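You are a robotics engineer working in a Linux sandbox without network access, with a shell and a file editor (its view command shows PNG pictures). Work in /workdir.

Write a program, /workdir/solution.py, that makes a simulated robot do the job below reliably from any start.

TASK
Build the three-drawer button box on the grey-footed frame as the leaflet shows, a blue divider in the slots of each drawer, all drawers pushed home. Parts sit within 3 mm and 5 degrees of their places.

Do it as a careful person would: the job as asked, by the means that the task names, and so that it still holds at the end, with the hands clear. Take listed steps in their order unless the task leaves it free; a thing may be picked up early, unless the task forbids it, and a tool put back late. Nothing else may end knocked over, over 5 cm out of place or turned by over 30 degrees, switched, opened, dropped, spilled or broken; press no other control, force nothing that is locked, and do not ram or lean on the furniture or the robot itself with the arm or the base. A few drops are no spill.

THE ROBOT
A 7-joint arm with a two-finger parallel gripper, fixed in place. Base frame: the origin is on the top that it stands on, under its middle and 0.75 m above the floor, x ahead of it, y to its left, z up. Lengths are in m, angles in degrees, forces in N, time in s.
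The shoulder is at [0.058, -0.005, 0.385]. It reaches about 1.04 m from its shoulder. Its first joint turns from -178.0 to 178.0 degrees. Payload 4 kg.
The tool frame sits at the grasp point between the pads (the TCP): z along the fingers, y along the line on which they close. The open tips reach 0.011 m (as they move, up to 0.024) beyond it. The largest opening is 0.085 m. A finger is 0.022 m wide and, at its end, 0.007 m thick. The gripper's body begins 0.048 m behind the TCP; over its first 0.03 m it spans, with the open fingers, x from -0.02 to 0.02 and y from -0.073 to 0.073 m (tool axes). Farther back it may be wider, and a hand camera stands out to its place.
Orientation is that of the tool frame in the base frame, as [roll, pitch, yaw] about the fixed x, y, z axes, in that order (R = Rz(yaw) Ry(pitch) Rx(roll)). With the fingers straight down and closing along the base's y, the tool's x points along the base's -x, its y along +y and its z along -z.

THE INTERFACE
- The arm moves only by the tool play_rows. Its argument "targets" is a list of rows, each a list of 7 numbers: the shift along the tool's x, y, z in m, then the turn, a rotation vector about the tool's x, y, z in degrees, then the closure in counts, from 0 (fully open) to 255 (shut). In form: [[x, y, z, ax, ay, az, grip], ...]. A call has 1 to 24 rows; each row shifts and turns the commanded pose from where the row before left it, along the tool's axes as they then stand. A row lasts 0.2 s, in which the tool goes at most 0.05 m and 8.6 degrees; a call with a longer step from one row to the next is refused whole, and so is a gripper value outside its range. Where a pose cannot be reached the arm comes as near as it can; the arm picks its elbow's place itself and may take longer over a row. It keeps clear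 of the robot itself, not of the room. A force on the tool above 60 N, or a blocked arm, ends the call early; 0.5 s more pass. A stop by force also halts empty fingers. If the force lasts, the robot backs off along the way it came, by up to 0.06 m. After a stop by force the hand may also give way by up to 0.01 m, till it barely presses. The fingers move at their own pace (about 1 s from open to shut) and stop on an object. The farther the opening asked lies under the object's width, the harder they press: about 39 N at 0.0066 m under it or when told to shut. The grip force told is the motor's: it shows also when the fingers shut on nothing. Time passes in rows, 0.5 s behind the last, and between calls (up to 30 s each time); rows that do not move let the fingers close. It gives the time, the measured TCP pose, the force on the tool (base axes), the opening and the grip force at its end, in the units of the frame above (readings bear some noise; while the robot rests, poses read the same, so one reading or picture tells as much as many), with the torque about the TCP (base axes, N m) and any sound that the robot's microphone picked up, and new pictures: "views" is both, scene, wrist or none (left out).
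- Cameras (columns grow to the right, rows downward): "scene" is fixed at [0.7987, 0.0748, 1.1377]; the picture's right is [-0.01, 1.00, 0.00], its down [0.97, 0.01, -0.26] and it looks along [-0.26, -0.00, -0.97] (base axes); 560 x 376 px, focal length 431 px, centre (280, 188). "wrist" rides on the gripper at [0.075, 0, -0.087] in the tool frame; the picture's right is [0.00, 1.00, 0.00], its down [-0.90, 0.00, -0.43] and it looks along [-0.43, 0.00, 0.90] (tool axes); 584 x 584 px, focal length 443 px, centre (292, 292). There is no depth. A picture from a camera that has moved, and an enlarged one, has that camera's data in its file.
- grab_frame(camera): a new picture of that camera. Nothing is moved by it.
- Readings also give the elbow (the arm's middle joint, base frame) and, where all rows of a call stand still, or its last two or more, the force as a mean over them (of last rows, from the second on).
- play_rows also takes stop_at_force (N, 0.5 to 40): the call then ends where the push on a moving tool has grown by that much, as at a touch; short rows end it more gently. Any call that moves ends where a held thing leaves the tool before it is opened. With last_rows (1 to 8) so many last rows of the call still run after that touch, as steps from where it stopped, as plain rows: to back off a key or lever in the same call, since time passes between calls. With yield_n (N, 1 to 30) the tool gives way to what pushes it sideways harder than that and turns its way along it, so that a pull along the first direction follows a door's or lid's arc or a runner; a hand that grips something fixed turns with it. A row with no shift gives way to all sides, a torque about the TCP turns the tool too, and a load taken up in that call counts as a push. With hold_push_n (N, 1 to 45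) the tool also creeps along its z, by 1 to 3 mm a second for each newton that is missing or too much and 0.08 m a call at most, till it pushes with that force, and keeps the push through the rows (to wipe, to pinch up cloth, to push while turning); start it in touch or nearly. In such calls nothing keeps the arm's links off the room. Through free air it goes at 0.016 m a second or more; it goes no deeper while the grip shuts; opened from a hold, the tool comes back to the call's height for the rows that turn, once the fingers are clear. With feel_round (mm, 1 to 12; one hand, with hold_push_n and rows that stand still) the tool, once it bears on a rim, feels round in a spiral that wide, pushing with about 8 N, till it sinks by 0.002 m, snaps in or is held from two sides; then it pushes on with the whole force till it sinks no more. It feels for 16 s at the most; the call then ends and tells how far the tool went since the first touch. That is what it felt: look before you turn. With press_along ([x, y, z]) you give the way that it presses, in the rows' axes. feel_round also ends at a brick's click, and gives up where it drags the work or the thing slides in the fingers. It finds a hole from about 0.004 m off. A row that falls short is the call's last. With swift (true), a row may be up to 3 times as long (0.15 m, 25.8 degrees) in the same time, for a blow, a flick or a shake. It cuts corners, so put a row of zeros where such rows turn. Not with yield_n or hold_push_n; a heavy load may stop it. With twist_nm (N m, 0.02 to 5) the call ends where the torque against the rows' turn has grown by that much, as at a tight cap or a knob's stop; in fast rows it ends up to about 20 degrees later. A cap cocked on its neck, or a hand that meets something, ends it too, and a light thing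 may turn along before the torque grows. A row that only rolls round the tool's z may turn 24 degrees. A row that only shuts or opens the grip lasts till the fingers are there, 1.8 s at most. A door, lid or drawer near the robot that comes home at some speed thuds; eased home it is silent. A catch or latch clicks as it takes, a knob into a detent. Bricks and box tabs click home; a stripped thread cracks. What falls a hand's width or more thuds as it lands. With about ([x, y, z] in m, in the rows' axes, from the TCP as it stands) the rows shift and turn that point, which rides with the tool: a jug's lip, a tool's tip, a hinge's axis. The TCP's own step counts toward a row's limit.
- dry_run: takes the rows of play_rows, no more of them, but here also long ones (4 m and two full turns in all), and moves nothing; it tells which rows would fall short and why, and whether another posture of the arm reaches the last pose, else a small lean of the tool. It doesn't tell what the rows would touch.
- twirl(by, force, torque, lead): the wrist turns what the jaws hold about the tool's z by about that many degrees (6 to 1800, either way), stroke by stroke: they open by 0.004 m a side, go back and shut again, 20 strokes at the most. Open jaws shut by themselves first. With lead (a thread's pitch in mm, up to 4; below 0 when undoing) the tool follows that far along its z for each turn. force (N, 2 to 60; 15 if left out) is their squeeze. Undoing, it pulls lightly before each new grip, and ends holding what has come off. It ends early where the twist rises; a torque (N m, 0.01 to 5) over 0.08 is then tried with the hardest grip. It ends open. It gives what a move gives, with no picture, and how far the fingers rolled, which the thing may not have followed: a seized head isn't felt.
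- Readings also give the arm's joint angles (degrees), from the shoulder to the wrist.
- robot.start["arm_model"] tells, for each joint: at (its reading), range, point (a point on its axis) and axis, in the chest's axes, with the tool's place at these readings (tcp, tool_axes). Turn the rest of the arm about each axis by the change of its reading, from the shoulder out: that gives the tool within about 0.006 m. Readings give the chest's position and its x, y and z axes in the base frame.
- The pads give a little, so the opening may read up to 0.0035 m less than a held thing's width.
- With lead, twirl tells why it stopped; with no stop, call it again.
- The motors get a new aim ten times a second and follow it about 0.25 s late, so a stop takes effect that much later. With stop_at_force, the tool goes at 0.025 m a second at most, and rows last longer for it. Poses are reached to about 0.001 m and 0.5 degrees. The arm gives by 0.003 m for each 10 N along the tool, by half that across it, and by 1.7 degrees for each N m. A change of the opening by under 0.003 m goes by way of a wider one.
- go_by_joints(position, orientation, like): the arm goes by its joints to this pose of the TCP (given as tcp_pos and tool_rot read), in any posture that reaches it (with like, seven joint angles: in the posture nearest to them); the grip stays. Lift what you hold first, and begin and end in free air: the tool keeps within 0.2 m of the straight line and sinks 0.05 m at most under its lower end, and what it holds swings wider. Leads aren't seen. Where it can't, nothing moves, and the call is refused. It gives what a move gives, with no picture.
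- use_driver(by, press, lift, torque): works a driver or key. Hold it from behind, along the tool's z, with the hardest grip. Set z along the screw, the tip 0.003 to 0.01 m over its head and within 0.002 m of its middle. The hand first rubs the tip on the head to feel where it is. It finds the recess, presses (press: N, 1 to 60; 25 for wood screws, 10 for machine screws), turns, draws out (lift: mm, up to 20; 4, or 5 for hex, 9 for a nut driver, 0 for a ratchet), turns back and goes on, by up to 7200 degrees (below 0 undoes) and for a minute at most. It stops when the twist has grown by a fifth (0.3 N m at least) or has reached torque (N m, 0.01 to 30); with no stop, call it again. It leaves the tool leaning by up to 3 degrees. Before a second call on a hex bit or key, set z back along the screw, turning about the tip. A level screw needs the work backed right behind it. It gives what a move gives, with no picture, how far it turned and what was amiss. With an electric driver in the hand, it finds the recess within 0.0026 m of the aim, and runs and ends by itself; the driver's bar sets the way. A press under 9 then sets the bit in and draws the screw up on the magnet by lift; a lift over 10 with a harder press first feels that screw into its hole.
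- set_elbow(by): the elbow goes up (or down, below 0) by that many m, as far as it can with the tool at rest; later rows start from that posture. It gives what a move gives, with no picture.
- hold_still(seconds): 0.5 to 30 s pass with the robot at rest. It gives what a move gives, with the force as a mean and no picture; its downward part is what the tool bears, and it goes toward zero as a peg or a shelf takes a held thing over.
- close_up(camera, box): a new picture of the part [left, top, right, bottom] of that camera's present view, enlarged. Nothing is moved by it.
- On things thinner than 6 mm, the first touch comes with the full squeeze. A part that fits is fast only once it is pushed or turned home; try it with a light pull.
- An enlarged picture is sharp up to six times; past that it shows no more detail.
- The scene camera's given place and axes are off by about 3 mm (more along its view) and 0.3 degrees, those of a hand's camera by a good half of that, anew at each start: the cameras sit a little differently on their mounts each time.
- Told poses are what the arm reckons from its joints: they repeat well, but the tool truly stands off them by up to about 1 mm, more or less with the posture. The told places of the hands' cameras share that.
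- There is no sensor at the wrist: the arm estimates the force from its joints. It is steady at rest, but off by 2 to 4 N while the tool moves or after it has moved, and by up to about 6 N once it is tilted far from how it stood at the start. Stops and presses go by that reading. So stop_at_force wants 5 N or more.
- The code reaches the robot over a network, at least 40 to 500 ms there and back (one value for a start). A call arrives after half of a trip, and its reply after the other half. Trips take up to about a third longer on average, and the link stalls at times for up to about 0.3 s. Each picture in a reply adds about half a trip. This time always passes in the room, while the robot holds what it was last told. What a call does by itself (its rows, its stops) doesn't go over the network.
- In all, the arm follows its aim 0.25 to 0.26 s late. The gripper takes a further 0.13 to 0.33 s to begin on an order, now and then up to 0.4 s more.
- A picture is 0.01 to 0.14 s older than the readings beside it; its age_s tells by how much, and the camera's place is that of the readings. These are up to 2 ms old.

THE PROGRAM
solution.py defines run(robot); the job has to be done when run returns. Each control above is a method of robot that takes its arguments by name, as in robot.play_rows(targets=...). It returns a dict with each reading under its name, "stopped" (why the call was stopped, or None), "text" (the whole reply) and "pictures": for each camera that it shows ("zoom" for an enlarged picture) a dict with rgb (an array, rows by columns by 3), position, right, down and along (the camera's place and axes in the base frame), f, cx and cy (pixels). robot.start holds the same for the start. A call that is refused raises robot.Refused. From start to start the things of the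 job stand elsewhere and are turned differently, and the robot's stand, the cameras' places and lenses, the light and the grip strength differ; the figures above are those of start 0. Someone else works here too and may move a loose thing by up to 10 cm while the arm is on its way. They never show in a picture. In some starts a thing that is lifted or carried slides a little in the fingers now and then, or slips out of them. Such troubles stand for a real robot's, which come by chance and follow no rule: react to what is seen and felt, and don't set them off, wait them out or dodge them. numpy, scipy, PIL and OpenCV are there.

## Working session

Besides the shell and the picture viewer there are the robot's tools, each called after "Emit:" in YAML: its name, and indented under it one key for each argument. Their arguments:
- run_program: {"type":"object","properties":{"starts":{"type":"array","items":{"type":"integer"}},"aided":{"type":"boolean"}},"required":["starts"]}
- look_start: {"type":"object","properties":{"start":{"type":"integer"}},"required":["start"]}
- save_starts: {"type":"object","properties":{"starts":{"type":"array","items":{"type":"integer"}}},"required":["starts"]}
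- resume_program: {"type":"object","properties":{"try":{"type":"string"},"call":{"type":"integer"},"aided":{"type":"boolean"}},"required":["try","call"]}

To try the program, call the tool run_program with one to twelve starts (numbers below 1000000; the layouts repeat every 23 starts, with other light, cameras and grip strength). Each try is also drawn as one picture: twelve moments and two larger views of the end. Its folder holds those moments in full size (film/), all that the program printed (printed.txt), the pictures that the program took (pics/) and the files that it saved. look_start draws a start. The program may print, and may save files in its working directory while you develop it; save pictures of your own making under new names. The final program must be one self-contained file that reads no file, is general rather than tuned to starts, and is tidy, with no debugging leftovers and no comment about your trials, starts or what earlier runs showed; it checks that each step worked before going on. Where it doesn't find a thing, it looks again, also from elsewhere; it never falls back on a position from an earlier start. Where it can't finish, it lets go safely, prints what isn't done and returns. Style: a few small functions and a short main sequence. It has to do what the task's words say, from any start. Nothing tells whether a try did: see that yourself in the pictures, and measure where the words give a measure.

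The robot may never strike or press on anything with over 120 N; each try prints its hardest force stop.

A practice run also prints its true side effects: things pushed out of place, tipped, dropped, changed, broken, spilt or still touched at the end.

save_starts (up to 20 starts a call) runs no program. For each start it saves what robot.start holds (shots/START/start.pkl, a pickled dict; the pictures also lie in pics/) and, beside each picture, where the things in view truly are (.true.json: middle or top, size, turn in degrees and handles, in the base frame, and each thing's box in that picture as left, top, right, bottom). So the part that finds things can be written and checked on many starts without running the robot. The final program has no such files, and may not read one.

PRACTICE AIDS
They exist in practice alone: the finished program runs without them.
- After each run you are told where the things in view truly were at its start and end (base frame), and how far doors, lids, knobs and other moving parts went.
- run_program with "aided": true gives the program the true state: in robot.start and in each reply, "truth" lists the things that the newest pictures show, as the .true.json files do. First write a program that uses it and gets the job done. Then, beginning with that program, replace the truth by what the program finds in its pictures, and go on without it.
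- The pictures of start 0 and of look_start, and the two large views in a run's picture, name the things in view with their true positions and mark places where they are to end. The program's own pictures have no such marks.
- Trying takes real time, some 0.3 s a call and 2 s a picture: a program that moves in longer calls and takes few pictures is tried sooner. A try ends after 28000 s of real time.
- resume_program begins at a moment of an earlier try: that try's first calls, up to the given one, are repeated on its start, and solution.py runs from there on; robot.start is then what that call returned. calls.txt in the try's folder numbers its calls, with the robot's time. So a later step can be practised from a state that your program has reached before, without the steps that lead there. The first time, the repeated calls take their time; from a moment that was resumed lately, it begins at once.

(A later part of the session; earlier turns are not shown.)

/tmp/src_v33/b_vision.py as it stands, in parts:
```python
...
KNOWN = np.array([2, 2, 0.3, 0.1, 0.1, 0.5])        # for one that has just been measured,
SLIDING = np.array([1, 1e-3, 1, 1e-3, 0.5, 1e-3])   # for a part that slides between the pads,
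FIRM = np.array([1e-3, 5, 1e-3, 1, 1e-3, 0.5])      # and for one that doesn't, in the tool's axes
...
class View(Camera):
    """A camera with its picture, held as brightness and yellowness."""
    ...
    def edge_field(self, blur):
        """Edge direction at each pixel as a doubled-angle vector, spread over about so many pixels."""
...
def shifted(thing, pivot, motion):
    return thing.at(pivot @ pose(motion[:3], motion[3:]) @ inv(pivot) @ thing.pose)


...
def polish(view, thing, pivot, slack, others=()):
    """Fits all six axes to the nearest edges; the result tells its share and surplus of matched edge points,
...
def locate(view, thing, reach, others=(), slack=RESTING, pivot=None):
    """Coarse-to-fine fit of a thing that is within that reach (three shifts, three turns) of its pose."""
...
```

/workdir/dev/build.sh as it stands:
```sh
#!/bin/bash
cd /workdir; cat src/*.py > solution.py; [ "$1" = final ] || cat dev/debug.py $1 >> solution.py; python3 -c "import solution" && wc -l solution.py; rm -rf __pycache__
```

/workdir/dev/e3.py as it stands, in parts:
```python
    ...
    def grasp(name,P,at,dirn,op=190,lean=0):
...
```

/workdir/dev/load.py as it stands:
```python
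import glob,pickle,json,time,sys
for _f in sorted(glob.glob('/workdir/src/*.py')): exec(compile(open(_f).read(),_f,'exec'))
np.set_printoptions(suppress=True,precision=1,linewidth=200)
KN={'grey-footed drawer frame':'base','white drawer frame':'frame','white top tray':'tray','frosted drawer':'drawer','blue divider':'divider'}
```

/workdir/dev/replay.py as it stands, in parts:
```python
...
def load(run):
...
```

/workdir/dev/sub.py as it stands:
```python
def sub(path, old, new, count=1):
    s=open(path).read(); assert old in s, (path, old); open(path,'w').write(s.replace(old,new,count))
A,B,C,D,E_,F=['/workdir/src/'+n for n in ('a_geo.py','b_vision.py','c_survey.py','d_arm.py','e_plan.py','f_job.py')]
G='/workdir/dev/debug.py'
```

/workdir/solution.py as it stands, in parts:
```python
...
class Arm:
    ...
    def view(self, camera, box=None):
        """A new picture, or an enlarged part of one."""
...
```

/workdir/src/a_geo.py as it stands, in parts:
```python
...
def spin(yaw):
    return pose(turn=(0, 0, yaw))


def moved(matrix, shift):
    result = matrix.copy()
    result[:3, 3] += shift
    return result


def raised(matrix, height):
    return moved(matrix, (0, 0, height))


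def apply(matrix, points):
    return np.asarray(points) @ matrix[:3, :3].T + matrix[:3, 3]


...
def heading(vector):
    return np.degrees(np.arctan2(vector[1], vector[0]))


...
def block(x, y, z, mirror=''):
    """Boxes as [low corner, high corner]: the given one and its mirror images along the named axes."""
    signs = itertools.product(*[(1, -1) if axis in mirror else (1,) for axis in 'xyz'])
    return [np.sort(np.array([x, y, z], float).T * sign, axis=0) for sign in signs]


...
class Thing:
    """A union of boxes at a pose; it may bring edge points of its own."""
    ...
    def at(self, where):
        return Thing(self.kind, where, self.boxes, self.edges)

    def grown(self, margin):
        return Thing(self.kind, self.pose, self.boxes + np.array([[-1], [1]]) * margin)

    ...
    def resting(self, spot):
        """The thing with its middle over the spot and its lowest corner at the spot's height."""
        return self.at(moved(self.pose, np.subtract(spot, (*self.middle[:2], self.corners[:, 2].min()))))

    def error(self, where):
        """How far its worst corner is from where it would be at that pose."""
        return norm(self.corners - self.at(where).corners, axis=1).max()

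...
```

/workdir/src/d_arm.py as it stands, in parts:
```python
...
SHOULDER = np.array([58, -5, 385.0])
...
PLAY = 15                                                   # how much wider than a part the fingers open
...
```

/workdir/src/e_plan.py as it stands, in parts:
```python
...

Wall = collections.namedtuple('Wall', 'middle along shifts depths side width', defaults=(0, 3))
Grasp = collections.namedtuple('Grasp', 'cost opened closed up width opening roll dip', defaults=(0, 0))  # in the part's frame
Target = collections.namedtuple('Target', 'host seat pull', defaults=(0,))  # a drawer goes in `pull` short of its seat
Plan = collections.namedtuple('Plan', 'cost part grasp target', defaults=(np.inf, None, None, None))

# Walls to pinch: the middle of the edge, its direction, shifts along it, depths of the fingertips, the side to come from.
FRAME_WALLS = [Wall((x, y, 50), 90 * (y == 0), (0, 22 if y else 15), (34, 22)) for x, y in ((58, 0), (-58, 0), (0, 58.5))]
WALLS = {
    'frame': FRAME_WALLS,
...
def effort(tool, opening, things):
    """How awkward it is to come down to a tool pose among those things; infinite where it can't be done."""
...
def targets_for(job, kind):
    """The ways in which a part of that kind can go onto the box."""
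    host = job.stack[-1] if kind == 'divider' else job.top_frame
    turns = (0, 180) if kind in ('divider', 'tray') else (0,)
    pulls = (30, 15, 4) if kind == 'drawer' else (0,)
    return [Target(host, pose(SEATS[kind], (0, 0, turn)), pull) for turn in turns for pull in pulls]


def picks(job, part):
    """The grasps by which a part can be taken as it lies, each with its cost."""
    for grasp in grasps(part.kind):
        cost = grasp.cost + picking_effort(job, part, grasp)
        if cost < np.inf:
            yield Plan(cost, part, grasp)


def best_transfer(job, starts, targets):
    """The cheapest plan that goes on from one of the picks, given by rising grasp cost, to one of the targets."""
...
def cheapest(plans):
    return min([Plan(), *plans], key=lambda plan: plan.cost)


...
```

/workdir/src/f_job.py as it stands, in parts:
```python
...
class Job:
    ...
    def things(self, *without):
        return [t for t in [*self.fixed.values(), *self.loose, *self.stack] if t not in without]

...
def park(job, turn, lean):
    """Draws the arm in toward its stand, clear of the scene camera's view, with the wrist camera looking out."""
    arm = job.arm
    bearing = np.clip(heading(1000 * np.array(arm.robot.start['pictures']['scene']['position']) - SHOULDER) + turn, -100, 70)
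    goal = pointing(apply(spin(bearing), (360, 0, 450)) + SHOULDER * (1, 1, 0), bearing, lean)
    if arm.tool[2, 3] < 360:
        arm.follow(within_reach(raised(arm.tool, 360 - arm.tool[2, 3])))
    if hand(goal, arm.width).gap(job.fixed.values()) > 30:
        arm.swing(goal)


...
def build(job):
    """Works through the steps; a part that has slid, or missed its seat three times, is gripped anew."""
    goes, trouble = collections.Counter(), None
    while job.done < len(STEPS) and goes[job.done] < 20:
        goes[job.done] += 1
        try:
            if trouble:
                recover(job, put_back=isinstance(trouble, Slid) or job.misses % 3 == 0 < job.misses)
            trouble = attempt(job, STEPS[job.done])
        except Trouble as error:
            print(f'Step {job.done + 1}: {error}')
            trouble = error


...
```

View /tmp/m131.png

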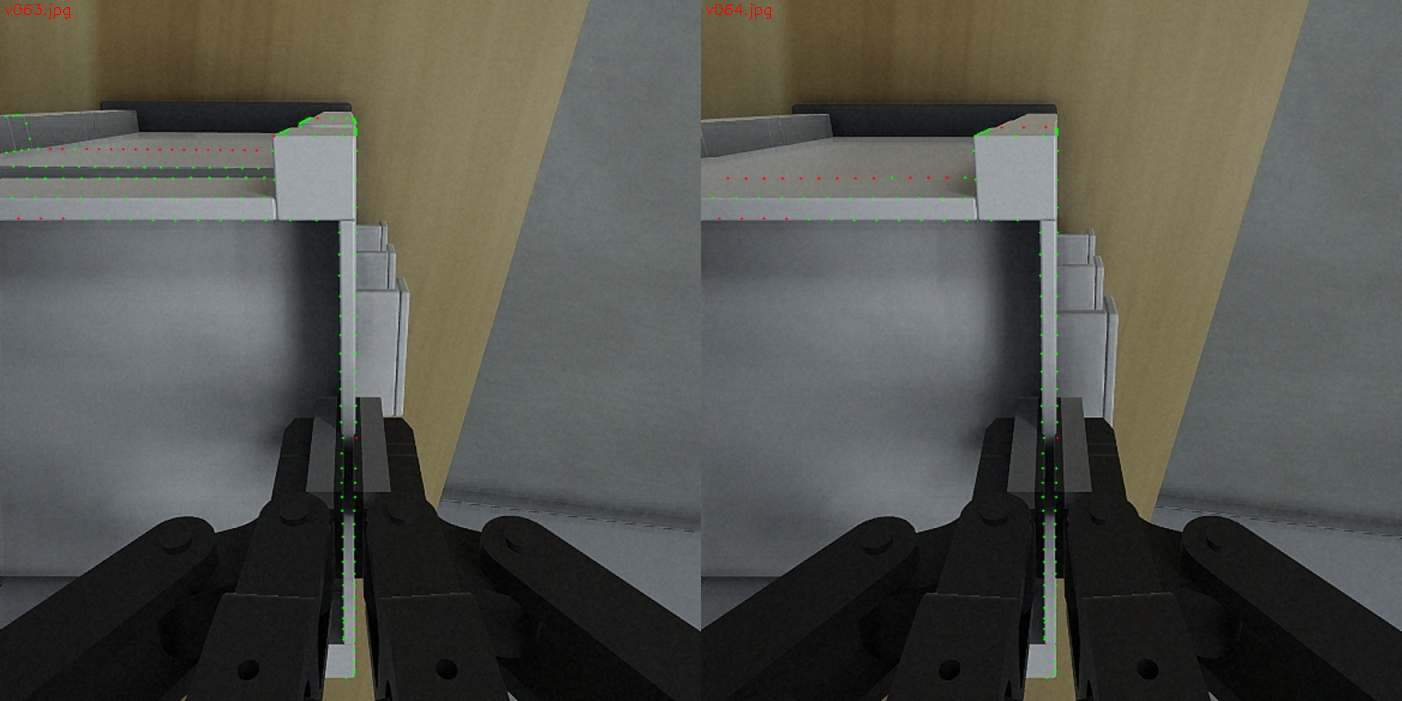

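```bash
cd /workdir && grep -B2 -H "TOO FAR" runs/02[0-9]_*/printed.txt runs/03*/printed.txt | grep -v "^--" | cut -c6-170 | grep -B2 "TOO FAR" | grep -v "^--" | awk '{print}' | grep -B1 "in_hand \(frame\|tray\|drawer\|base\) TOO" | grep -v "^--"
```

```text
020_start13/printed.txt-[ 224.6 c93]    v31 sight frame share 0.95 n 107 d [ 0.7 -0.   0.5] [-0.03, -0.06, 0.01] [384.3 142.8  58.1] yaw -50.47 tilt -0.14,-0.09
020_start13/printed.txt:[ 228.2 c95]    v32 in_hand drawer TOO FAR
020_start5/printed.txt-[  69.2 c36] insert drawer pull 30 misses 0 w 2.7 joints [  2.   50.2  -1.  103.3   1.   26.5 -31.8]
020_start5/printed.txt:[  74.2 c38]    v22 in_hand drawer TOO FAR
020_start5/printed.txt-[ 382.4 c179] insert drawer pull 30 misses 0 w 2.7 joints [-4.9 52.2 -7.2 98.2 10.7 30.1 36. ]
020_start5/printed.txt:[ 387.8 c181]    v61 in_hand drawer TOO FAR
020_start5/printed.txt-[ 524.3 c242]    ease 14 left [-0.8  0.7 -1.1] [-0.  -0.1 -0.1] F [0.1, -1.9, 0.3]
020_start5/printed.txt:[ 525.1 c243]    v77 in_hand tray TOO FAR
022_start13/printed.txt-[ 401.4 c207]    v48 sight frame share 0.92 n 131 d [-0.  -0.2 -0. ] [0.24, 0.01, 0.06] [385.3 143.2 107.8] yaw -50.38 tilt 0.10,0.16
022_start13/printed.txt:[ 405.7 c210]    v49 in_hand drawer TOO FAR
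023_start15/printed.txt-[ 330.8 c182] insert frame pull 0 misses 0 w 4.0 joints [-36.2  45.2   7.6 127.9 -35.7   8.5  32. ]
023_start15/printed.txt:[ 338.8 c186]    v44 in_hand frame TOO FAR
023_start15/printed.txt-[ 566.5 c306]    ease 14 left [-0.4 -0.1 -4.7] [ 0.1 -0.  -0. ] F [-0.8, -1.1, -0.5]
023_start15/printed.txt:[ 567.3 c307]    v68 in_hand tray TOO FAR
024_start18/printed.txt-[  87.3 c48]    v16 sight base share 0.93 n 120 d [-2.8 13.5  0.3] [0.01, 0.04, 0.2] [256.2 328.4   8.3] yaw 167.28 tilt -0.04,0.01
024_start18/printed.txt:[  91.5 c51]    v17 in_hand drawer TOO FAR
024_start18/printed.txt-[ 408.8 c237] insert drawer pull 30 misses 0 w 2.9 joints [ 50.5  79.6  10.2  43.8 -67.8  51.1 -79.7]
024_start18/printed.txt:[ 416.4 c241]    v54 in_hand drawer TOO FAR
024_start18/printed.txt-[ 556.7 c320]    ease 14 left [-0.5 -0.3 -1.4] [ 0.1 -0.1 -0.1] F [-1.1, -2.1, 4.1]
024_start18/printed.txt:[ 557.4 c321]    v70 in_hand tray TOO FAR
032_start0/printed.txt-[ 217.1 c121] insert drawer pull 30 misses 0 w 2.7 joints [  3.2  47.2   8.3 114.5 -18.4  20.  -36.7]
032_start0/printed.txt:[ 222.2 c124]    v33 in_hand drawer TOO FAR
032_start2/printed.txt-[ 591.5 c309]    ease 14 left [-0.1 -0.4 -0.7] [ 0.1 -0.1 -0.2] F [-1.2, -0.1, 2.9]
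032_start2/printed.txt:[ 592.4 c310]    v66 in_hand tray TOO FAR
032_start20/printed.txt-[ 403.8 c192] insert frame pull 0 misses 0 w 3.9 joints [ 41.3  44.9  -1.8 132.   17.8   3.  122.3]
032_start20/printed.txt:[ 414.0 c197]    v46 in_hand frame TOO FAR
032_start20/printed.txt-[ 474.9 c225]    ease 14 left [ 0.1  0.1 -8.1] [-0.1 -0.5 -0. ] F [2.5, 3.0, 1.1]
032_start20/printed.txt:[ 476.0 c226]    v51 in_hand frame TOO FAR
033_start1/printed.txt-[ 423.3 c203]    v122 sight base share 0.94 n 180 d [-0.4 -0.4 -0.9] [-0.09, -0.15, 0.13] [432.4 103.3   7.1] yaw 75.15 tilt 0.15,-0.09
033_start1/printed.txt:[ 427.8 c206]    v123 in_hand drawer TOO FAR
033_start14/printed.txt-[  39.9 c21] insert drawer pull 30 misses 0 w 2.9 joints [ 63.9  51.3  -5.8 100.4   9.8  28.8  33.4]
033_start14/printed.txt:[  44.8 c24]    v13 in_hand drawer TOO FAR
033_start4/printed.txt-[ 171.3 c89]    elbow [4.3, 36.0, -19.7, 122.2, 26.3, 26.0, 27.4]
033_start4/printed.txt:[ 173.2 c91]    v23 in_hand frame TOO FAR
034_start12/printed.txt-[ 502.4 c274]    ease 14 left [-0.3 -0.2 -0.9] [-0.   0.  -0.1] F [0.3, -0.9, 3.0]
034_start12/printed.txt:[ 503.1 c275]    v64 in_hand tray TOO FAR
034_start13/printed.txt-[ 204.0 c93]    elbow [39.1, 34.8, 21.1, 123.2, -27.5, 26.3, -47.4]
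034_start13/printed.txt:[ 206.0 c95]    v25 in_hand frame TOO FAR
```

```bash
cd /workdir && grep -c "def slid_box" runs/02[0-4]_*/solution.py runs/03[2-4]_*/solution.py | tr '\n' ' '; ls dev; sed -n '/^def slid_box/,/^def traced/p' runs/022_start13/solution.py
```

```text
runs/020_start13/solution.py:1 runs/020_start5/solution.py:1 runs/021_start13/solution.py:1 runs/022_start13/solution.py:1 runs/022_start3/solution.py:1 runs/022_start8/solution.py:1 runs/022_start9/solution.py:1 runs/023_start10/solution.py:1 runs/023_start14/solution.py:1 runs/023_start15/solution.py:1 runs/023_start16/solution.py:1 runs/023_start6/solution.py:1 runs/023_start7/solution.py:1 runs/024_start17/solution.py:1 runs/024_start18/solution.py:1 runs/024_start19/solution.py:1 runs/024_start20/solution.py:1 runs/024_start21/solution.py:1 runs/024_start22/solution.py:1 runs/032_start0/solution.py:1 runs/032_start11/solution.py:1 runs/032_start13/solution.py:1 runs/032_start2/solution.py:1 runs/032_start20/solution.py:1 runs/032_start6/solution.py:1 runs/033_start1/solution.py:1 runs/033_start10/solution.py:1 runs/033_start14/solution.py:1 runs/033_start19/solution.py:1 runs/033_start4/solution.py:1 runs/033_start8/solution.py:1 runs/034_start10/solution.py:1 runs/034_start12/solution.py:1 runs/034_start13/solution.py:1 runs/034_start19/solution.py:1 a.png
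b.png
base.py
build.sh
c.png
col.py
debug.py
e1.py
e2.py
e3.py
fit_d0.png
fit_d1.png
fit_d2.png
fit_d3.png
fit_d4.png
fit_d5.png
fit_d6.png
fit_d6_0.png
fit_d6_1.png
fit_d7.png
fit_d7_0.png
fit_d7_1.png
fit_d8.png
fit_d8_0.png
fit_d8_1.png
fit_d9.png
fit_d9_0.png
fit_d9_1.png
fit_g0.png
fit_g1.png
fit_g2.png
fit_g3.png
fit_g4.png
fit_g5.png
fit_g6.png
fit_g6_0.png
fit_g6_1.png
fit_t0.png
fit_t1.png
fit_t2.png
fit_t3.png
fit_t4.png
fit_v1.png
fit_v2.png
fit_v3.png
fit_v4.png
fit_w1.png
fit_w2.png
fit_w3.png
fit_w4.png
geo.py
geo_out.pkl
load.py
mont.py
ov0.png
ov1.png
ov2.png
ov3.png
overview.py
replay.py
resume.json
sab.json
sab.py
stand.py
stand2.py
sub.py
sum.sh
sv0.png
sv1.png
sv10.png
sv11.png
sv12.png
sv13.png
sv14.png
sv15.png
sv16.png
sv17.png
sv18.png
sv19.png
sv2.png
sv20.png
sv21.png
sv22.png
sv23.png
sv24.png
sv25.png
sv26.png
sv27.png
sv28.png
sv29.png
sv3.png
sv30.png
sv31.png
sv32.png
sv33.png
sv34.png
sv35.png
sv36.png
sv37.png
sv38.png
sv39.png
sv4.png
sv5.png
sv6.png
sv7.png
sv8.png
sv9.png
tf1.py
tf2.py
tf3.py
tp1.py
tv1.py
tv2.py
tv3.py
tv4.py
tv5.py
tw1.py
tw2.py
x1.py
x2.py
xr.py
def slid_box(view, held, tool, others):
    """The small slide in the fingers that accounts for a box part's traced edges, if enough of them show."""
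    fit = polish(view, held, tool, SLIDING, others)
    if fit.count < 35:
        return held
    if fit.share < 0.65:
        fit = max((locate(view, shifted(held, tool, (0, 0, sunk, 0, turn, 0)), (2, 0, 2, 0, 1, 0), others, SLIDING, tool)
                   for sunk in (0, 3, 6) for turn in (-2, 0, 2)), key=lambda t: t.surplus - t.error(held.pose) / 3)
        if fit.share < 0.78 or fit.error(held.pose) > 7:
            raise Slid(f'the {held.kind} has moved in the fingers')
    return fit


def traced(view, thing):
```

```bash
cd /workdir && mkdir -p /tmp/ih && cat > dev/rih.py <<'EOF'
"""Replays runs with their own code and dumps the inputs of in_hand for box parts."""
import sys,pickle,os,io,contextlib,numpy as np
for run in sys.argv[1:]:
    start,log=pickle.load(open(f'/workdir/runs/{run}/log.pkl','rb'))
    src=open(f'/workdir/runs/{run}/solution.py').read()
    g={'__name__':'x'}; os.chdir('/tmp/ih'); exec(src,g); g['_S']['quiet']=True
    class Refused(Exception): pass
    class Done(BaseException): pass
    class R:
        k=0
        def __getattr__(s,name):
            def f(**kw):
                if R.k>=len(log): raise Done()
                n,kw0,r=log[R.k]; R.k+=1
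                if n!=name: print(run,'diverged',R.k,file=sys.stderr); raise Done()
                if not isinstance(r,dict): raise Refused(*r)
                return r
            return f
    rb=R(); rb.start=start; rb.Refused=Refused
    out=[]; ih=g['in_hand']
    def raw(t): return (t.kind,t.pose,t.boxes,t.edges)
    def in_hand(view,held,tool,others):
        rec=dict(run=run,n=view.n,pic=g['_S']['last']['pictures']['wrist'],where=np.linalg.inv(view.to_camera),levels=view.levels,blockers=[raw(t) for t in view.blockers],held=raw(held),tool=tool,others=[raw(t) for t in others],slid=True,
                 after=g['_S']['log'][-2][1].get('stop_at_force') is not None)
        out.append(rec); t=ih(view,held,tool,others); rec.update(slid=False,result=t.pose); return t
    g['in_hand']=in_hand
    try:
        with contextlib.redirect_stdout(io.StringIO()): g['run'](rb)
    except Done: pass
    pickle.dump(out,open(f'/tmp/ih/{run}.pkl','wb')); print(run,len(out),R.k,len(log),flush=True)
EOF
export OMP_NUM_THREADS=1 OPENBLAS_NUM_THREADS=1
(python3 dev/rih.py 034_start12 023_start15 032_start2 032_start20 034_start13 032_start0 > /tmp/ih/a.txt 2>&1 &) ; (python3 dev/rih.py 024_start18 020_start5 033_start4 022_start13 033_start14 034_start10 > /tmp/ih/b.txt 2>&1 &) ; sleep 570; cat /tmp/ih/*.txt
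```

```text
034_start12 33 310 310
023_start15 34 365 365
032_start2 13 162 349
032_start20 diverged 82
032_start20 6 82 394
034_start13 28 311 311
032_start0 6 103 370
024_start18 33 357 357
020_start5 32 282 282
033_start4 28 385 385
022_start13 29 303 303
033_start14 28 446 446
034_start10 27 277 277
```

```bash
cd /workdir && cat > dev/tih.py <<'EOF'
exec(open('/workdir/dev/load.py').read())
recs=[r for f in sorted(glob.glob('/tmp/ih/*.pkl')) for r in pickle.load(open(f,'rb'))]
def mk(r):
    v=View(r['pic'],r['where'],[Thing(*t) for t in r['blockers']],r['levels']); v.rgb=r['pic']['rgb']
    return v,Thing(*r['held']),r['tool'],[Thing(*t) for t in r['others']]
if __name__=='__main__':
  for r in recs:
    if r['held'][0]=='divider': continue
    v,held,tool,others=mk(r)
    firm=locate(v,held,(0,)*6,others,FIRM,tool); fit=polish(v,firm,tool,SLIDING,others)
    if fit.share<0.8 or r['slid']:
        best=max((locate(v, shifted(firm, tool, (0, 0, sunk, 0, turn, 0)), (2, 0, 2, 0, 1, 0), others, SLIDING, tool) for sunk in (0, 3, 6) for turn in (-2, 0, 2)), key=lambda t: t.surplus - t.error(firm.pose) / 3)
        print(r['run'],r['n'],held.kind,'after' if r['after'] else '     ','SLID' if r['slid'] else '    ',f'firm {firm.share:.2f}/{firm.count} fit {fit.share:.2f}/{fit.count} s {fit.surplus:.0f} e {fit.error(firm.pose):.1f} | best {best.share:.2f}/{best.count} s {best.surplus:.0f} e {best.error(firm.pose):.1f}')
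EOF
python3 dev/tih.py
```

```text
020_start5 22 drawer       SLID firm 0.72/155 fit 0.27/77 s -10 e 1.0 | best 0.74/76 s 20 e 3.8
020_start5 61 drawer       SLID firm 0.64/153 fit 0.41/73 s -8 e 0.9 | best 0.54/72 s 5 e 13.0
020_start5 77 tray after SLID firm 0.84/105 fit 0.63/63 s 12 e 0.2 | best 0.65/63 s 13 e 0.6
020_start5 86 tray after      firm 0.85/102 fit 0.68/59 s 13 e 0.3 | best 0.71/59 s 15 e 1.2
022_start13 48 drawer            firm 0.77/115 fit 0.74/103 s 26 e 3.2 | best 0.94/106 s 46 e 4.1
022_start13 49 drawer       SLID firm 0.70/115 fit 0.54/100 s 10 e 2.7 | best 0.72/104 s 28 e 5.4
022_start13 53 drawer            firm 0.82/155 fit 0.77/98 s 30 e 2.5 | best 0.84/99 s 37 e 3.1
022_start13 54 drawer after      firm 0.91/151 fit 0.80/88 s 27 e 0.7 | best 0.89/89 s 33 e 1.7
022_start13 63 tray            firm 0.66/137 fit 0.42/83 s -2 e 0.7 | best 0.89/82 s 33 e 3.5
023_start15 44 frame       SLID firm 0.68/129 fit 0.52/66 s -1 e 2.5 | best 0.89/66 s 24 e 8.0
023_start15 66 tray            firm 0.62/88 fit 0.73/60 s 8 e 1.6 | best 0.97/60 s 28 e 6.0
023_start15 68 tray after SLID firm 0.84/88 fit 0.58/55 s 2 e 0.1 | best 0.73/59 s 16 e 3.8
023_start15 76 tray            firm 0.79/86 fit 0.79/53 s 14 e 1.8 | best 0.96/53 s 27 e 4.5
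023_start15 77 tray after      firm 0.72/86 fit 0.57/53 s 3 e 0.5 | best 0.92/36 s 16 e 6.5
023_start15 78 tray            firm 0.87/84 fit 0.73/59 s 16 e 0.6 | best 1.00/53 s 24 e 4.2
023_start15 79 tray            firm 0.86/83 fit 0.69/59 s 15 e 0.1 | best 0.78/59 s 18 e 4.4
023_start15 80 tray after      firm 0.81/85 fit 0.70/56 s 14 e 0.5 | best 0.93/42 s 20 e 3.5
024_start18 17 drawer       SLID firm 0.72/118 fit 0.45/80 s -6 e 1.0 | best 0.92/78 s 35 e 7.2
024_start18 54 drawer       SLID firm 0.70/126 fit 0.60/119 s 14 e 2.5 | best 0.75/118 s 29 e 6.3
024_start18 57 drawer            firm 0.80/123 fit 0.70/117 s 26 e 1.9 | best 0.74/117 s 28 e 1.9
024_start18 58 drawer            firm 0.85/123 fit 0.73/117 s 24 e 1.2 | best 0.74/117 s 27 e 1.3
024_start18 70 tray after SLID firm 0.78/91 fit 0.62/56 s 10 e 0.3 | best 0.62/56 s 10 e 0.2
024_start18 75 tray after      firm 0.89/89 fit 0.74/61 s 18 e 0.3 | best 0.74/61 s 18 e 0.3
032_start0 12 drawer            firm 0.84/148 fit 0.64/70 s 11 e 1.6 | best 0.87/71 s 26 e 6.7
033_start14 13 drawer       SLID firm 0.55/174 fit 0.10/87 s -24 e 0.5 | best 0.41/83 s -4 e 9.3
033_start14 37 frame after      firm 0.85/133 fit 0.79/72 s 22 e 0.2 | best 0.81/70 s 23 e 0.2
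033_start14 47 drawer            firm 0.71/126 fit 0.36/86 s -13 e 0.1 | best 0.95/86 s 38 e 6.6
033_start14 57 frame            firm 0.85/107 fit 0.73/113 s 28 e 0.4 | best 0.89/113 s 46 e 1.6
033_start4 23 frame       SLID firm 0.50/96 fit 0.36/70 s -3 e 0.5 | best 0.56/70 s 8 e 11.3
033_start4 63 drawer            firm 0.87/87 fit 0.80/59 s 19 e 0.1 | best 0.90/59 s 24 e 1.2
033_start4 64 drawer after      firm 0.94/51 fit 0.00/0 s -inf e 0.0 | best 0.00/0 s -inf e 3.4
033_start4 75 tray            firm 0.68/87 fit 0.64/67 s 11 e 1.1 | best 1.00/67 s 36 e 4.6
033_start4 77 tray after      firm 0.92/87 fit 0.70/67 s 17 e 0.2 | best 0.70/67 s 19 e 0.2
034_start10 61 tray after      firm 0.62/89 fit 0.75/63 s 20 e 0.4 | best 0.91/46 s 21 e 0.8
034_start12 64 tray after SLID firm 0.87/100 fit 0.64/55 s 12 e 0.3 | best 0.64/55 s 12 e 0.2
034_start12 69 tray after      firm 0.84/100 fit 0.69/55 s 14 e 0.2 | best 0.71/55 s 15 e 0.4
034_start13 14 drawer            firm 0.78/165 fit 0.53/73 s 4 e 2.0 | best 0.89/73 s 29 e 6.0
034_start13 25 frame       SLID firm 0.71/125 fit 0.43/76 s -0 e 1.6 | best 0.99/76 s 38 e 7.7
034_start13 28 frame            firm 0.72/131 fit 0.59/75 s 9 e 1.5 | best 1.00/75 s 38 e 6.6
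034_start13 30 frame after      firm 0.89/131 fit 0.75/75 s 26 e 0.1 | best 0.76/75 s 27 e 0.1
034_start13 51 frame after      firm 0.97/125 fit 0.80/59 s 16 e 0.9 | best 0.86/59 s 18 e 2.5Traceback (most recent call last):
  File "/workdir/dev/tih.py", line 8, in <module>
    if r['held'][0]=='divider': continue
       ~~~~~~~~~^^^
TypeError: 'NoneType' object is not subscriptable
```

```bash
cd /workdir && cat > dev/tih2.py <<'EOF'
exec(open('/workdir/dev/tih.py').read().rsplit("if __name__",1)[0])
for r in recs:
    if r['held'] is None or r['held'][0]=='divider' : continue
    v,held,tool,others=mk(r)
    firm=locate(v,held,(0,)*6,others,FIRM,tool); fit=polish(v,firm,tool,SLIDING,others)
    o2=[t.grown((0,0,2.5)) for t in others]; f2=polish(v,firm,tool,SLIDING,o2)
    if fit.count!=f2.count and (r['after'] or abs(fit.share-f2.share)>0.03):
        print(r['run'],r['n'],held.kind,'after' if r['after'] else '     ','SLID' if r['slid'] else '    ',f'fit {fit.share:.2f}/{fit.count} e {fit.error(firm.pose):.1f} | {f2.share:.2f}/{f2.count} e {f2.error(firm.pose):.1f}')
EOF
python3 dev/tih2.py
```

```text
022_start13 16 drawer after      fit 0.90/73 e 0.2 | 0.97/58 e 0.1
022_start13 27 frame after      fit 0.84/74 e 0.2 | 0.98/56 e 0.1
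022_start13 44 frame after      fit 0.97/59 e 0.4 | 0.94/54 e 0.4
022_start13 54 drawer after      fit 0.80/88 e 0.7 | 0.79/87 e 0.8
022_start13 65 tray after      fit 0.90/72 e 0.2 | 0.89/71 e 0.2
023_start15 29 frame after      fit 0.83/65 e 0.4 | 0.83/64 e 0.4
023_start15 49 frame after      fit 0.94/65 e 0.2 | 0.94/63 e 0.2
023_start15 80 tray after      fit 0.70/56 e 0.5 | 0.93/41 e 0.5
024_start18 59 drawer after      fit 0.85/96 e 0.3 | 0.85/89 e 0.3
032_start2 25 frame after      fit 0.98/61 e 0.2 | 1.00/51 e 0.2
033_start14 59 frame after      fit 0.84/109 e 0.1 | 0.84/108 e 0.1
033_start4 28 frame after      fit 0.92/66 e 0.5 | 0.90/52 e 0.5
033_start4 52 frame after      fit 0.81/100 e 0.2 | 0.91/97 e 0.4
034_start13 51 frame after      fit 0.80/59 e 0.9 | 0.81/58 e 0.9
034_start13 57 drawer after      fit 0.89/96 e 0.3 | 0.89/93 e 0.3Traceback (most recent call last):
  File "/workdir/dev/tih2.py", line 3, in <module>
    if r['held'] is None or r['held'][0]=='divider' : continue
       ~^^^^^^^^
IndexError: only integers, slices (`:`), ellipsis (`...`), numpy.newaxis (`None`) and integer or boolean arrays are valid indices
```

```bash
cd /workdir && sed -i "s#/tmp/ih/\*.pkl#/tmp/ih/0*.pkl#" dev/tih.py && sed -i 's/t.grown((0,0,2.5))/t.grown(float(sys.argv[1]))/' dev/tih2.py && python3 dev/tih2.py 2
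```

```text
020_start5 27 drawer after      fit 0.98/86 e 0.0 | 0.98/81 e 0.1
020_start5 38 frame after      fit 0.97/79 e 0.1 | 0.97/77 e 0.1
020_start5 44 drawer after      fit 0.96/77 e 0.3 | 0.96/73 e 0.2
020_start5 55 frame after      fit 0.82/99 e 0.1 | 0.81/96 e 0.1
020_start5 66 drawer after      fit 0.99/70 e 0.3 | 0.98/65 e 0.3
020_start5 77 tray after SLID fit 0.63/63 e 0.2 | 0.87/46 e 0.2
020_start5 86 tray after      fit 0.68/59 e 0.3 | 0.95/42 e 0.3
022_start13 16 drawer after      fit 0.90/73 e 0.2 | 0.93/72 e 0.2
022_start13 27 frame after      fit 0.84/74 e 0.2 | 0.98/57 e 0.1
022_start13 33 drawer after      fit 0.96/81 e 0.3 | 0.96/76 e 0.3
022_start13 44 frame after      fit 0.97/59 e 0.4 | 0.95/42 e 0.5
022_start13 54 drawer after      fit 0.80/88 e 0.7 | 0.86/70 e 0.7
022_start13 65 tray after      fit 0.90/72 e 0.2 | 0.89/70 e 0.2
023_start15 14 drawer after      fit 0.92/65 e 0.6 | 0.93/60 e 0.6
023_start15 29 frame after      fit 0.83/65 e 0.4 | 0.87/62 e 0.4
023_start15 35 drawer after      fit 0.93/70 e 0.1 | 0.92/65 e 0.1
023_start15 49 frame after      fit 0.94/65 e 0.2 | 0.94/62 e 0.2
023_start15 57 drawer after      fit 0.98/54 e 0.4 | 0.98/53 e 0.4
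023_start15 80 tray after      fit 0.70/56 e 0.5 | 0.93/41 e 0.5
024_start18 22 drawer after      fit 1.00/58 e 0.2 | 1.00/53 e 0.5
024_start18 33 frame after      fit 0.91/85 e 0.3 | 0.94/81 e 0.3
024_start18 39 drawer after      fit 0.94/79 e 0.2 | 0.88/76 e 0.4
024_start18 50 frame after      fit 0.94/90 e 0.3 | 0.97/72 e 0.2
024_start18 59 drawer after      fit 0.85/96 e 0.3 | 0.81/69 e 0.3
024_start18 70 tray after SLID fit 0.62/56 e 0.3 | 0.85/40 e 0.3
024_start18 75 tray after      fit 0.74/61 e 0.3 | 0.95/44 e 0.2
032_start2 14 drawer after      fit 0.96/81 e 0.1 | 0.97/78 e 0.1
032_start2 25 frame after      fit 0.98/61 e 0.2 | 1.00/51 e 0.2
032_start2 31 drawer after      fit 0.80/80 e 0.1 | 0.76/74 e 0.1
032_start20 14 drawer after      fit 0.96/91 e 0.1 | 0.95/86 e 0.1
033_start14 23 drawer after      fit 0.95/83 e 0.2 | 0.94/77 e 0.2
033_start14 37 frame after      fit 0.79/72 e 0.2 | 1.00/49 e 0.2
033_start14 48 drawer after      fit 0.98/86 e 0.4 | 0.97/80 e 0.4
033_start14 59 frame after      fit 0.84/109 e 0.1 | 0.84/108 e 0.1
033_start14 65 drawer after      fit 0.96/84 e 0.1 | 0.96/78 e 0.1
033_start14 90 tray after      fit 0.98/62 e 0.7 | 1.00/44 e 0.2
033_start4 14 drawer after      fit 0.97/68 e 0.1 | 0.97/63 e 0.1
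033_start4 28 frame after      fit 0.92/66 e 0.5 | 0.94/49 e 0.5
033_start4 38 drawer after      fit 0.90/81 e 0.1 | 0.89/76 e 0.0
033_start4 52 frame after      fit 0.81/100 e 0.2 | 0.92/96 e 0.4
033_start4 77 tray after      fit 0.70/67 e 0.2 | 1.00/46 e 0.3
034_start10 14 drawer after      fit 0.97/70 e 0.1 | 0.97/64 e 0.1
034_start10 25 frame after      fit 0.83/60 e 0.4 | 1.00/43 e 0.5
034_start10 31 drawer after      fit 0.97/74 e 0.1 | 0.97/68 e 0.1
034_start10 42 frame after      fit 0.84/91 e 0.1 | 0.84/90 e 0.1
034_start10 50 drawer after      fit 0.96/90 e 0.1 | 0.97/87 e 0.1
034_start10 61 tray after      fit 0.75/63 e 0.4 | 1.00/46 e 0.4
034_start12 14 drawer after      fit 0.99/78 e 0.1 | 1.00/72 e 0.1
034_start12 25 frame after      fit 0.97/72 e 0.1 | 0.97/71 e 0.1
034_start12 31 drawer after      fit 0.96/79 e 0.0 | 0.96/73 e 0.0
034_start12 42 frame after      fit 0.97/90 e 0.0 | 0.97/88 e 0.0
034_start12 50 drawer after      fit 0.97/88 e 0.1 | 0.96/82 e 0.1
034_start12 64 tray after SLID fit 0.64/55 e 0.3 | 0.89/38 e 0.3
034_start12 69 tray after      fit 0.69/55 e 0.2 | 0.95/38 e 0.2
034_start13 16 drawer after      fit 0.97/73 e 0.3 | 0.97/72 e 0.3
034_start13 30 frame after      fit 0.75/75 e 0.1 | 0.98/56 e 0.1
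034_start13 36 drawer after      fit 0.93/84 e 0.1 | 0.94/83 e 0.1
034_start13 51 frame after      fit 0.80/59 e 0.9 | 0.95/42 e 0.9
034_start13 57 drawer after      fit 0.89/96 e 0.3 | 0.88/78 e 0.2
034_start13 68 tray after      fit 0.98/97 e 0.0 | 0.96/84 e 0.0
```

```bash
cd /workdir && python3 - <<'EOF'
exec(open('/workdir/dev/sub.py').read())
sub(C,'''    fit = polish(view, held, tool, SLIDING, others)
''','''    others = [thing.grown(2) for thing in others]       # an edge vanishes where it touches its seat
    fit = polish(view, held, tool, SLIDING, others)
''')
sub(F,"        except Trouble as error:\n","        except (Trouble, job.arm.robot.Refused) as error:\n")
EOF
awk 'length>120{print FILENAME":"FNR": "length}' src/*.py | wc -l; awk 'length>120{print FILENAME":"FNR": "$0}' src/*.py
python3 - <<'EOF'
import ast,glob,collections,re
src=''.join(open(f).read() for f in sorted(glob.glob('/workdir/src/*.py')))
t=ast.parse(src)
names=[n.name for n in ast.walk(t) if isinstance(n,(ast.FunctionDef,ast.ClassDef))]+[x.id for n in t.body if isinstance(n,ast.Assign) for tg in n.targets for x in ast.walk(tg) if isinstance(x,ast.Name)]
print([n for n in names if len(re.findall(r'\b'+n+r'\b',src))<2])
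print(sorted([(n.end_lineno-n.lineno+1,n.name) for n in ast.walk(t) if isinstance(n,ast.FunctionDef)])[-12:], len([n for n in ast.walk(t) if isinstance(n,ast.FunctionDef)]))
EOF
```

```text
16
src/c_survey.py:14:     maps = np.dstack([yellow >= level, yellow < level, np.clip(grey - yellow - 0.1, 0, 0.3), norm(view.edge_field(1), axis=2)])
src/c_survey.py:108:     levels = [locate(view, level.at(moved(level.pose, -ray * drop / ray[2])), (3, 3, 0, 0, 0, 2), others) for drop in drops]
src/c_survey.py:173:         fit = max((locate(view, shifted(held, tool, (0, 0, sunk, 0, turn, 0)), (2, 0, 2, 0, 1, 0), others, SLIDING, tool)
src/d_arm.py:22:                  + block((-20, 20), (inner, max(64, half + 34)), (-56, -38), 'y') + block((-20, 20), (-64, 64), (-95, -56))
src/e_plan.py:5: Grasp = collections.namedtuple('Grasp', 'cost opened closed up width opening roll dip', defaults=(0, 0))  # in the part's frame
src/e_plan.py:9: # Walls to pinch: the middle of the edge, its direction, shifts along it, depths of the fingertips, the side to come from.
src/e_plan.py:10: FRAME_WALLS = [Wall((x, y, 50), 90 * (y == 0), (0, 22 if y else 15), (34, 22)) for x, y in ((58, 0), (-58, 0), (0, 58.5))]
src/e_plan.py:28:         for shift, depth, turn, lean in itertools.product(sorted({*wall.shifts, *np.negative(wall.shifts)}), wall.depths,
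src/e_plan.py:46:                 opened = pose(turn=(0, roll, 0)) @ raised(plain.closed, -9.5)      # the divider slides out as it tips up
src/e_plan.py:87:     cost = max(effort(end @ tool, width + PLAY, job.things(part)) for end in ends) + (30 - target.pull) / 10 * (target.pull > 0)
src/e_plan.py:133:     return cheapest(best_transfer(job, (pick for pick in picks(job, part) if not pick.grasp.dip), targets_for(job, kind))
src/e_plan.py:165:     return [Target(None, part.at(spin(yaw)).resting(spot).pose) for spot in free_spots(job, part) for yaw in range(0, 360, 45)]
src/e_plan.py:207:     shift = min((apply(spin(yaw), (way, 0, 0)) for yaw in range(0, 360, 30) for way in (40, 80, 130, 200)), key=shift_cost)
src/f_job.py:127:     return Thing('corner', where, block((end, 2000), (150, 900), (0, 2000)) + block((-2000, end), (-2000, 900), (0, 2000)))
src/f_job.py:133:     bearing = np.clip(heading(1000 * np.array(arm.robot.start['pictures']['scene']['position']) - SHOULDER) + turn, -100, 70)
src/f_job.py:188:     home, out = (locate(view, drawer, (1.5, reach, 0, 0, 0, 2), job.things(drawer), KNOWN, drawer.pose) for reach in (1.5, 24))
['run']
[(16, 'pinch'), (17, 'detour_plan'), (17, 'viewpoint'), (18, 'find_leaflet'), (18, 'sight'), (20, 'drag_for'), (20, 'polish'), (21, 'fetch'), (21, 'search_dividers'), (21, 'slid_divider'), (21, 'survey'), (26, 'grasps')] 150
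```

```bash
cd /workdir && python3 - <<'EOF'
exec(open('/workdir/dev/sub.py').read())
sub(C,"""    maps = np.dstack([yellow >= level, yellow < level, np.clip(grey - yellow - 0.1, 0, 0.3), norm(view.edge_field(1), axis=2)])
""","""    blue, edges = np.clip(grey - yellow - 0.1, 0, 0.3), norm(view.edge_field(1), axis=2)
    maps = np.dstack([yellow >= level, yellow < level, blue, edges])
""")
sub(C,"""    levels = [locate(view, level.at(moved(level.pose, -ray * drop / ray[2])), (3, 3, 0, 0, 0, 2), others) for drop in drops]
""","""    levels = [locate(view, level.at(moved(level.pose, -ray * drop / ray[2])), (3, 3, 0, 0, 0, 2), others)
              for drop in drops]
""")
sub(C,"""        fit = max((locate(view, shifted(held, tool, (0, 0, sunk, 0, turn, 0)), (2, 0, 2, 0, 1, 0), others, SLIDING, tool)
                   for sunk in (0, 3, 6) for turn in (-2, 0, 2)), key=lambda t: t.surplus - t.error(held.pose) / 3)
""","""        starts = [shifted(held, tool, (0, 0, sunk, 0, turn, 0)) for sunk in (0, 3, 6) for turn in (-2, 0, 2)]
        fit = max((locate(view, start, (2, 0, 2, 0, 1, 0), others, SLIDING, tool) for start in starts),
                  key=lambda t: t.surplus - t.error(held.pose) / 3)
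""")
sub(D,"""                 + block((-20, 20), (inner, max(64, half + 34)), (-56, -38), 'y') + block((-20, 20), (-64, 64), (-95, -56))
                 + block((-56, 40), (-45, 45), (-360, -90)) + block((40, 102), (-45, 45), (-170, -90))
                 + block((40, 102), (-22, 22), (-170, -78)))
""","""                 + block((-20, 20), (inner, max(64, half + 34)), (-56, -38), 'y')
                 + block((-20, 20), (-64, 64), (-95, -56)) + block((-56, 40), (-45, 45), (-360, -90))
                 + block((40, 102), (-45, 45), (-170, -90)) + block((40, 102), (-22, 22), (-170, -78)))
""")
sub(E_,"""Wall = collections.namedtuple('Wall', 'middle along shifts depths side width', defaults=(0, 3))
Grasp = collections.namedtuple('Grasp', 'cost opened closed up width opening roll dip', defaults=(0, 0))  # in the part's frame
Target = collections.namedtuple('Target', 'host seat pull', defaults=(0,))  # a drawer goes in `pull` short of its seat
Plan = collections.namedtuple('Plan', 'cost part grasp target', defaults=(np.inf, None, None, None))

# Walls to pinch: the middle of the edge, its direction, shifts along it, depths of the fingertips, the side to come from.
FRAME_WALLS = [Wall((x, y, 50), 90 * (y == 0), (0, 22 if y else 15), (34, 22)) for x, y in ((58, 0), (-58, 0), (0, 58.5))]
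""","""# A wall to pinch: the middle of its edge, its direction, shifts along it, fingertip depths, and the side to come from.
Wall = collections.namedtuple('Wall', 'middle along shifts depths side width', defaults=(0, 3))
# A way to pinch it: the tool's poses in the part's frame before and after the fingers close, and the way out.
Grasp = collections.namedtuple('Grasp', 'cost opened closed up width opening roll dip', defaults=(0, 0))
# A seat in a host, or with no host on the table. A drawer is lowered `pull` short of its seat and then slid home.
Target = collections.namedtuple('Target', 'host seat pull', defaults=(0,))
Plan = collections.namedtuple('Plan', 'cost part grasp target', defaults=(np.inf, None, None, None))

FRAME_WALLS = [Wall((x, y, 50), 90 * (y == 0), (0, 22 if y else 15), (34, 22))
               for x, y in ((58, 0), (-58, 0), (0, 58.5))]
""")
sub(E_,"""        for shift, depth, turn, lean in itertools.product(sorted({*wall.shifts, *np.negative(wall.shifts)}), wall.depths,
                                                          (0, 180), (0, 15, -15, 30, -30, 45, -45)):
""","""        shifts, leans = sorted({*wall.shifts, *np.negative(wall.shifts)}), (0, 15, -15, 30, -30, 45, -45)
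        for shift, depth, turn, lean in itertools.product(shifts, wall.depths, (0, 180), leans):
""")
sub(E_,"raised(plain.closed, -9.5)      # the divider slides out as it tips up","raised(plain.closed, -9.5)   # the divider slides out as it tips up")
sub(E_,"""    cost = max(effort(end @ tool, width + PLAY, job.things(part)) for end in ends) + (30 - target.pull) / 10 * (target.pull > 0)
""","""    cost = max(effort(end @ tool, width + PLAY, job.things(part)) for end in ends)
    cost += (30 - target.pull) / 10 * (target.pull > 0)
""")
sub(E_,"""    return cheapest(best_transfer(job, (pick for pick in picks(job, part) if not pick.grasp.dip), targets_for(job, kind))
""","""    return cheapest(best_transfer(job, (p for p in picks(job, part) if not p.grasp.dip), targets_for(job, kind))
""")
sub(E_,"""    return [Target(None, part.at(spin(yaw)).resting(spot).pose) for spot in free_spots(job, part) for yaw in range(0, 360, 45)]
""","""    return [Target(None, part.at(spin(yaw)).resting(spot).pose)
            for spot in free_spots(job, part) for yaw in range(0, 360, 45)]
""")
sub(E_,"""    shift = min((apply(spin(yaw), (way, 0, 0)) for yaw in range(0, 360, 30) for way in (40, 80, 130, 200)), key=shift_cost)
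""","""    shift = min((apply(spin(yaw), (way, 0, 0)) for yaw in range(0, 360, 30) for way in (40, 80, 130, 200)),
                key=shift_cost)
""")
sub(F,"""    return Thing('corner', where, block((end, 2000), (150, 900), (0, 2000)) + block((-2000, end), (-2000, 900), (0, 2000)))
""","""    walls = block((end, 2000), (150, 900), (0, 2000)) + block((-2000, end), (-2000, 900), (0, 2000))
    return Thing('corner', where, walls)
""")
sub(F,"""    arm = job.arm
    bearing = np.clip(heading(1000 * np.array(arm.robot.start['pictures']['scene']['position']) - SHOULDER) + turn, -100, 70)
""","""    arm, scene = job.arm, 1000 * np.array(job.arm.robot.start['pictures']['scene']['position'])
    bearing = np.clip(heading(scene - SHOULDER) + turn, -100, 70)
""")
sub(F,"""    home, out = (locate(view, drawer, (1.5, reach, 0, 0, 0, 2), job.things(drawer), KNOWN, drawer.pose) for reach in (1.5, 24))
""","""    home, out = (locate(view, drawer, (1.5, reach, 0, 0, 0, 2), job.things(drawer), KNOWN, drawer.pose)
                 for reach in (1.5, 24))
""")
EOF
awk 'length>120{print FILENAME":"FNR": "$0}' src/*.py; dev/build.sh; python3 dev/tp1.py 0 2
```

```text
1528 solution.py
{'frame': 530, 'base': 530, 'tray': 664, 'drawer': 368, 'divider': 1694} 0.6590216159820557
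0 dra 2.1 | div 2.7 | fra 1.1 | dra 2.1 | div 2.7 | fra 2.8 L15 | dra 3.1 | div 2.7 | tra 1.6 2.6s
2 dra 2.1 | div 2.7 | fra 1.1 | dra 2.7 | div 2.7 | fra 2.3 | dra 6.3 L-30 | div 2.7 | tra 1.6 5.1s
```

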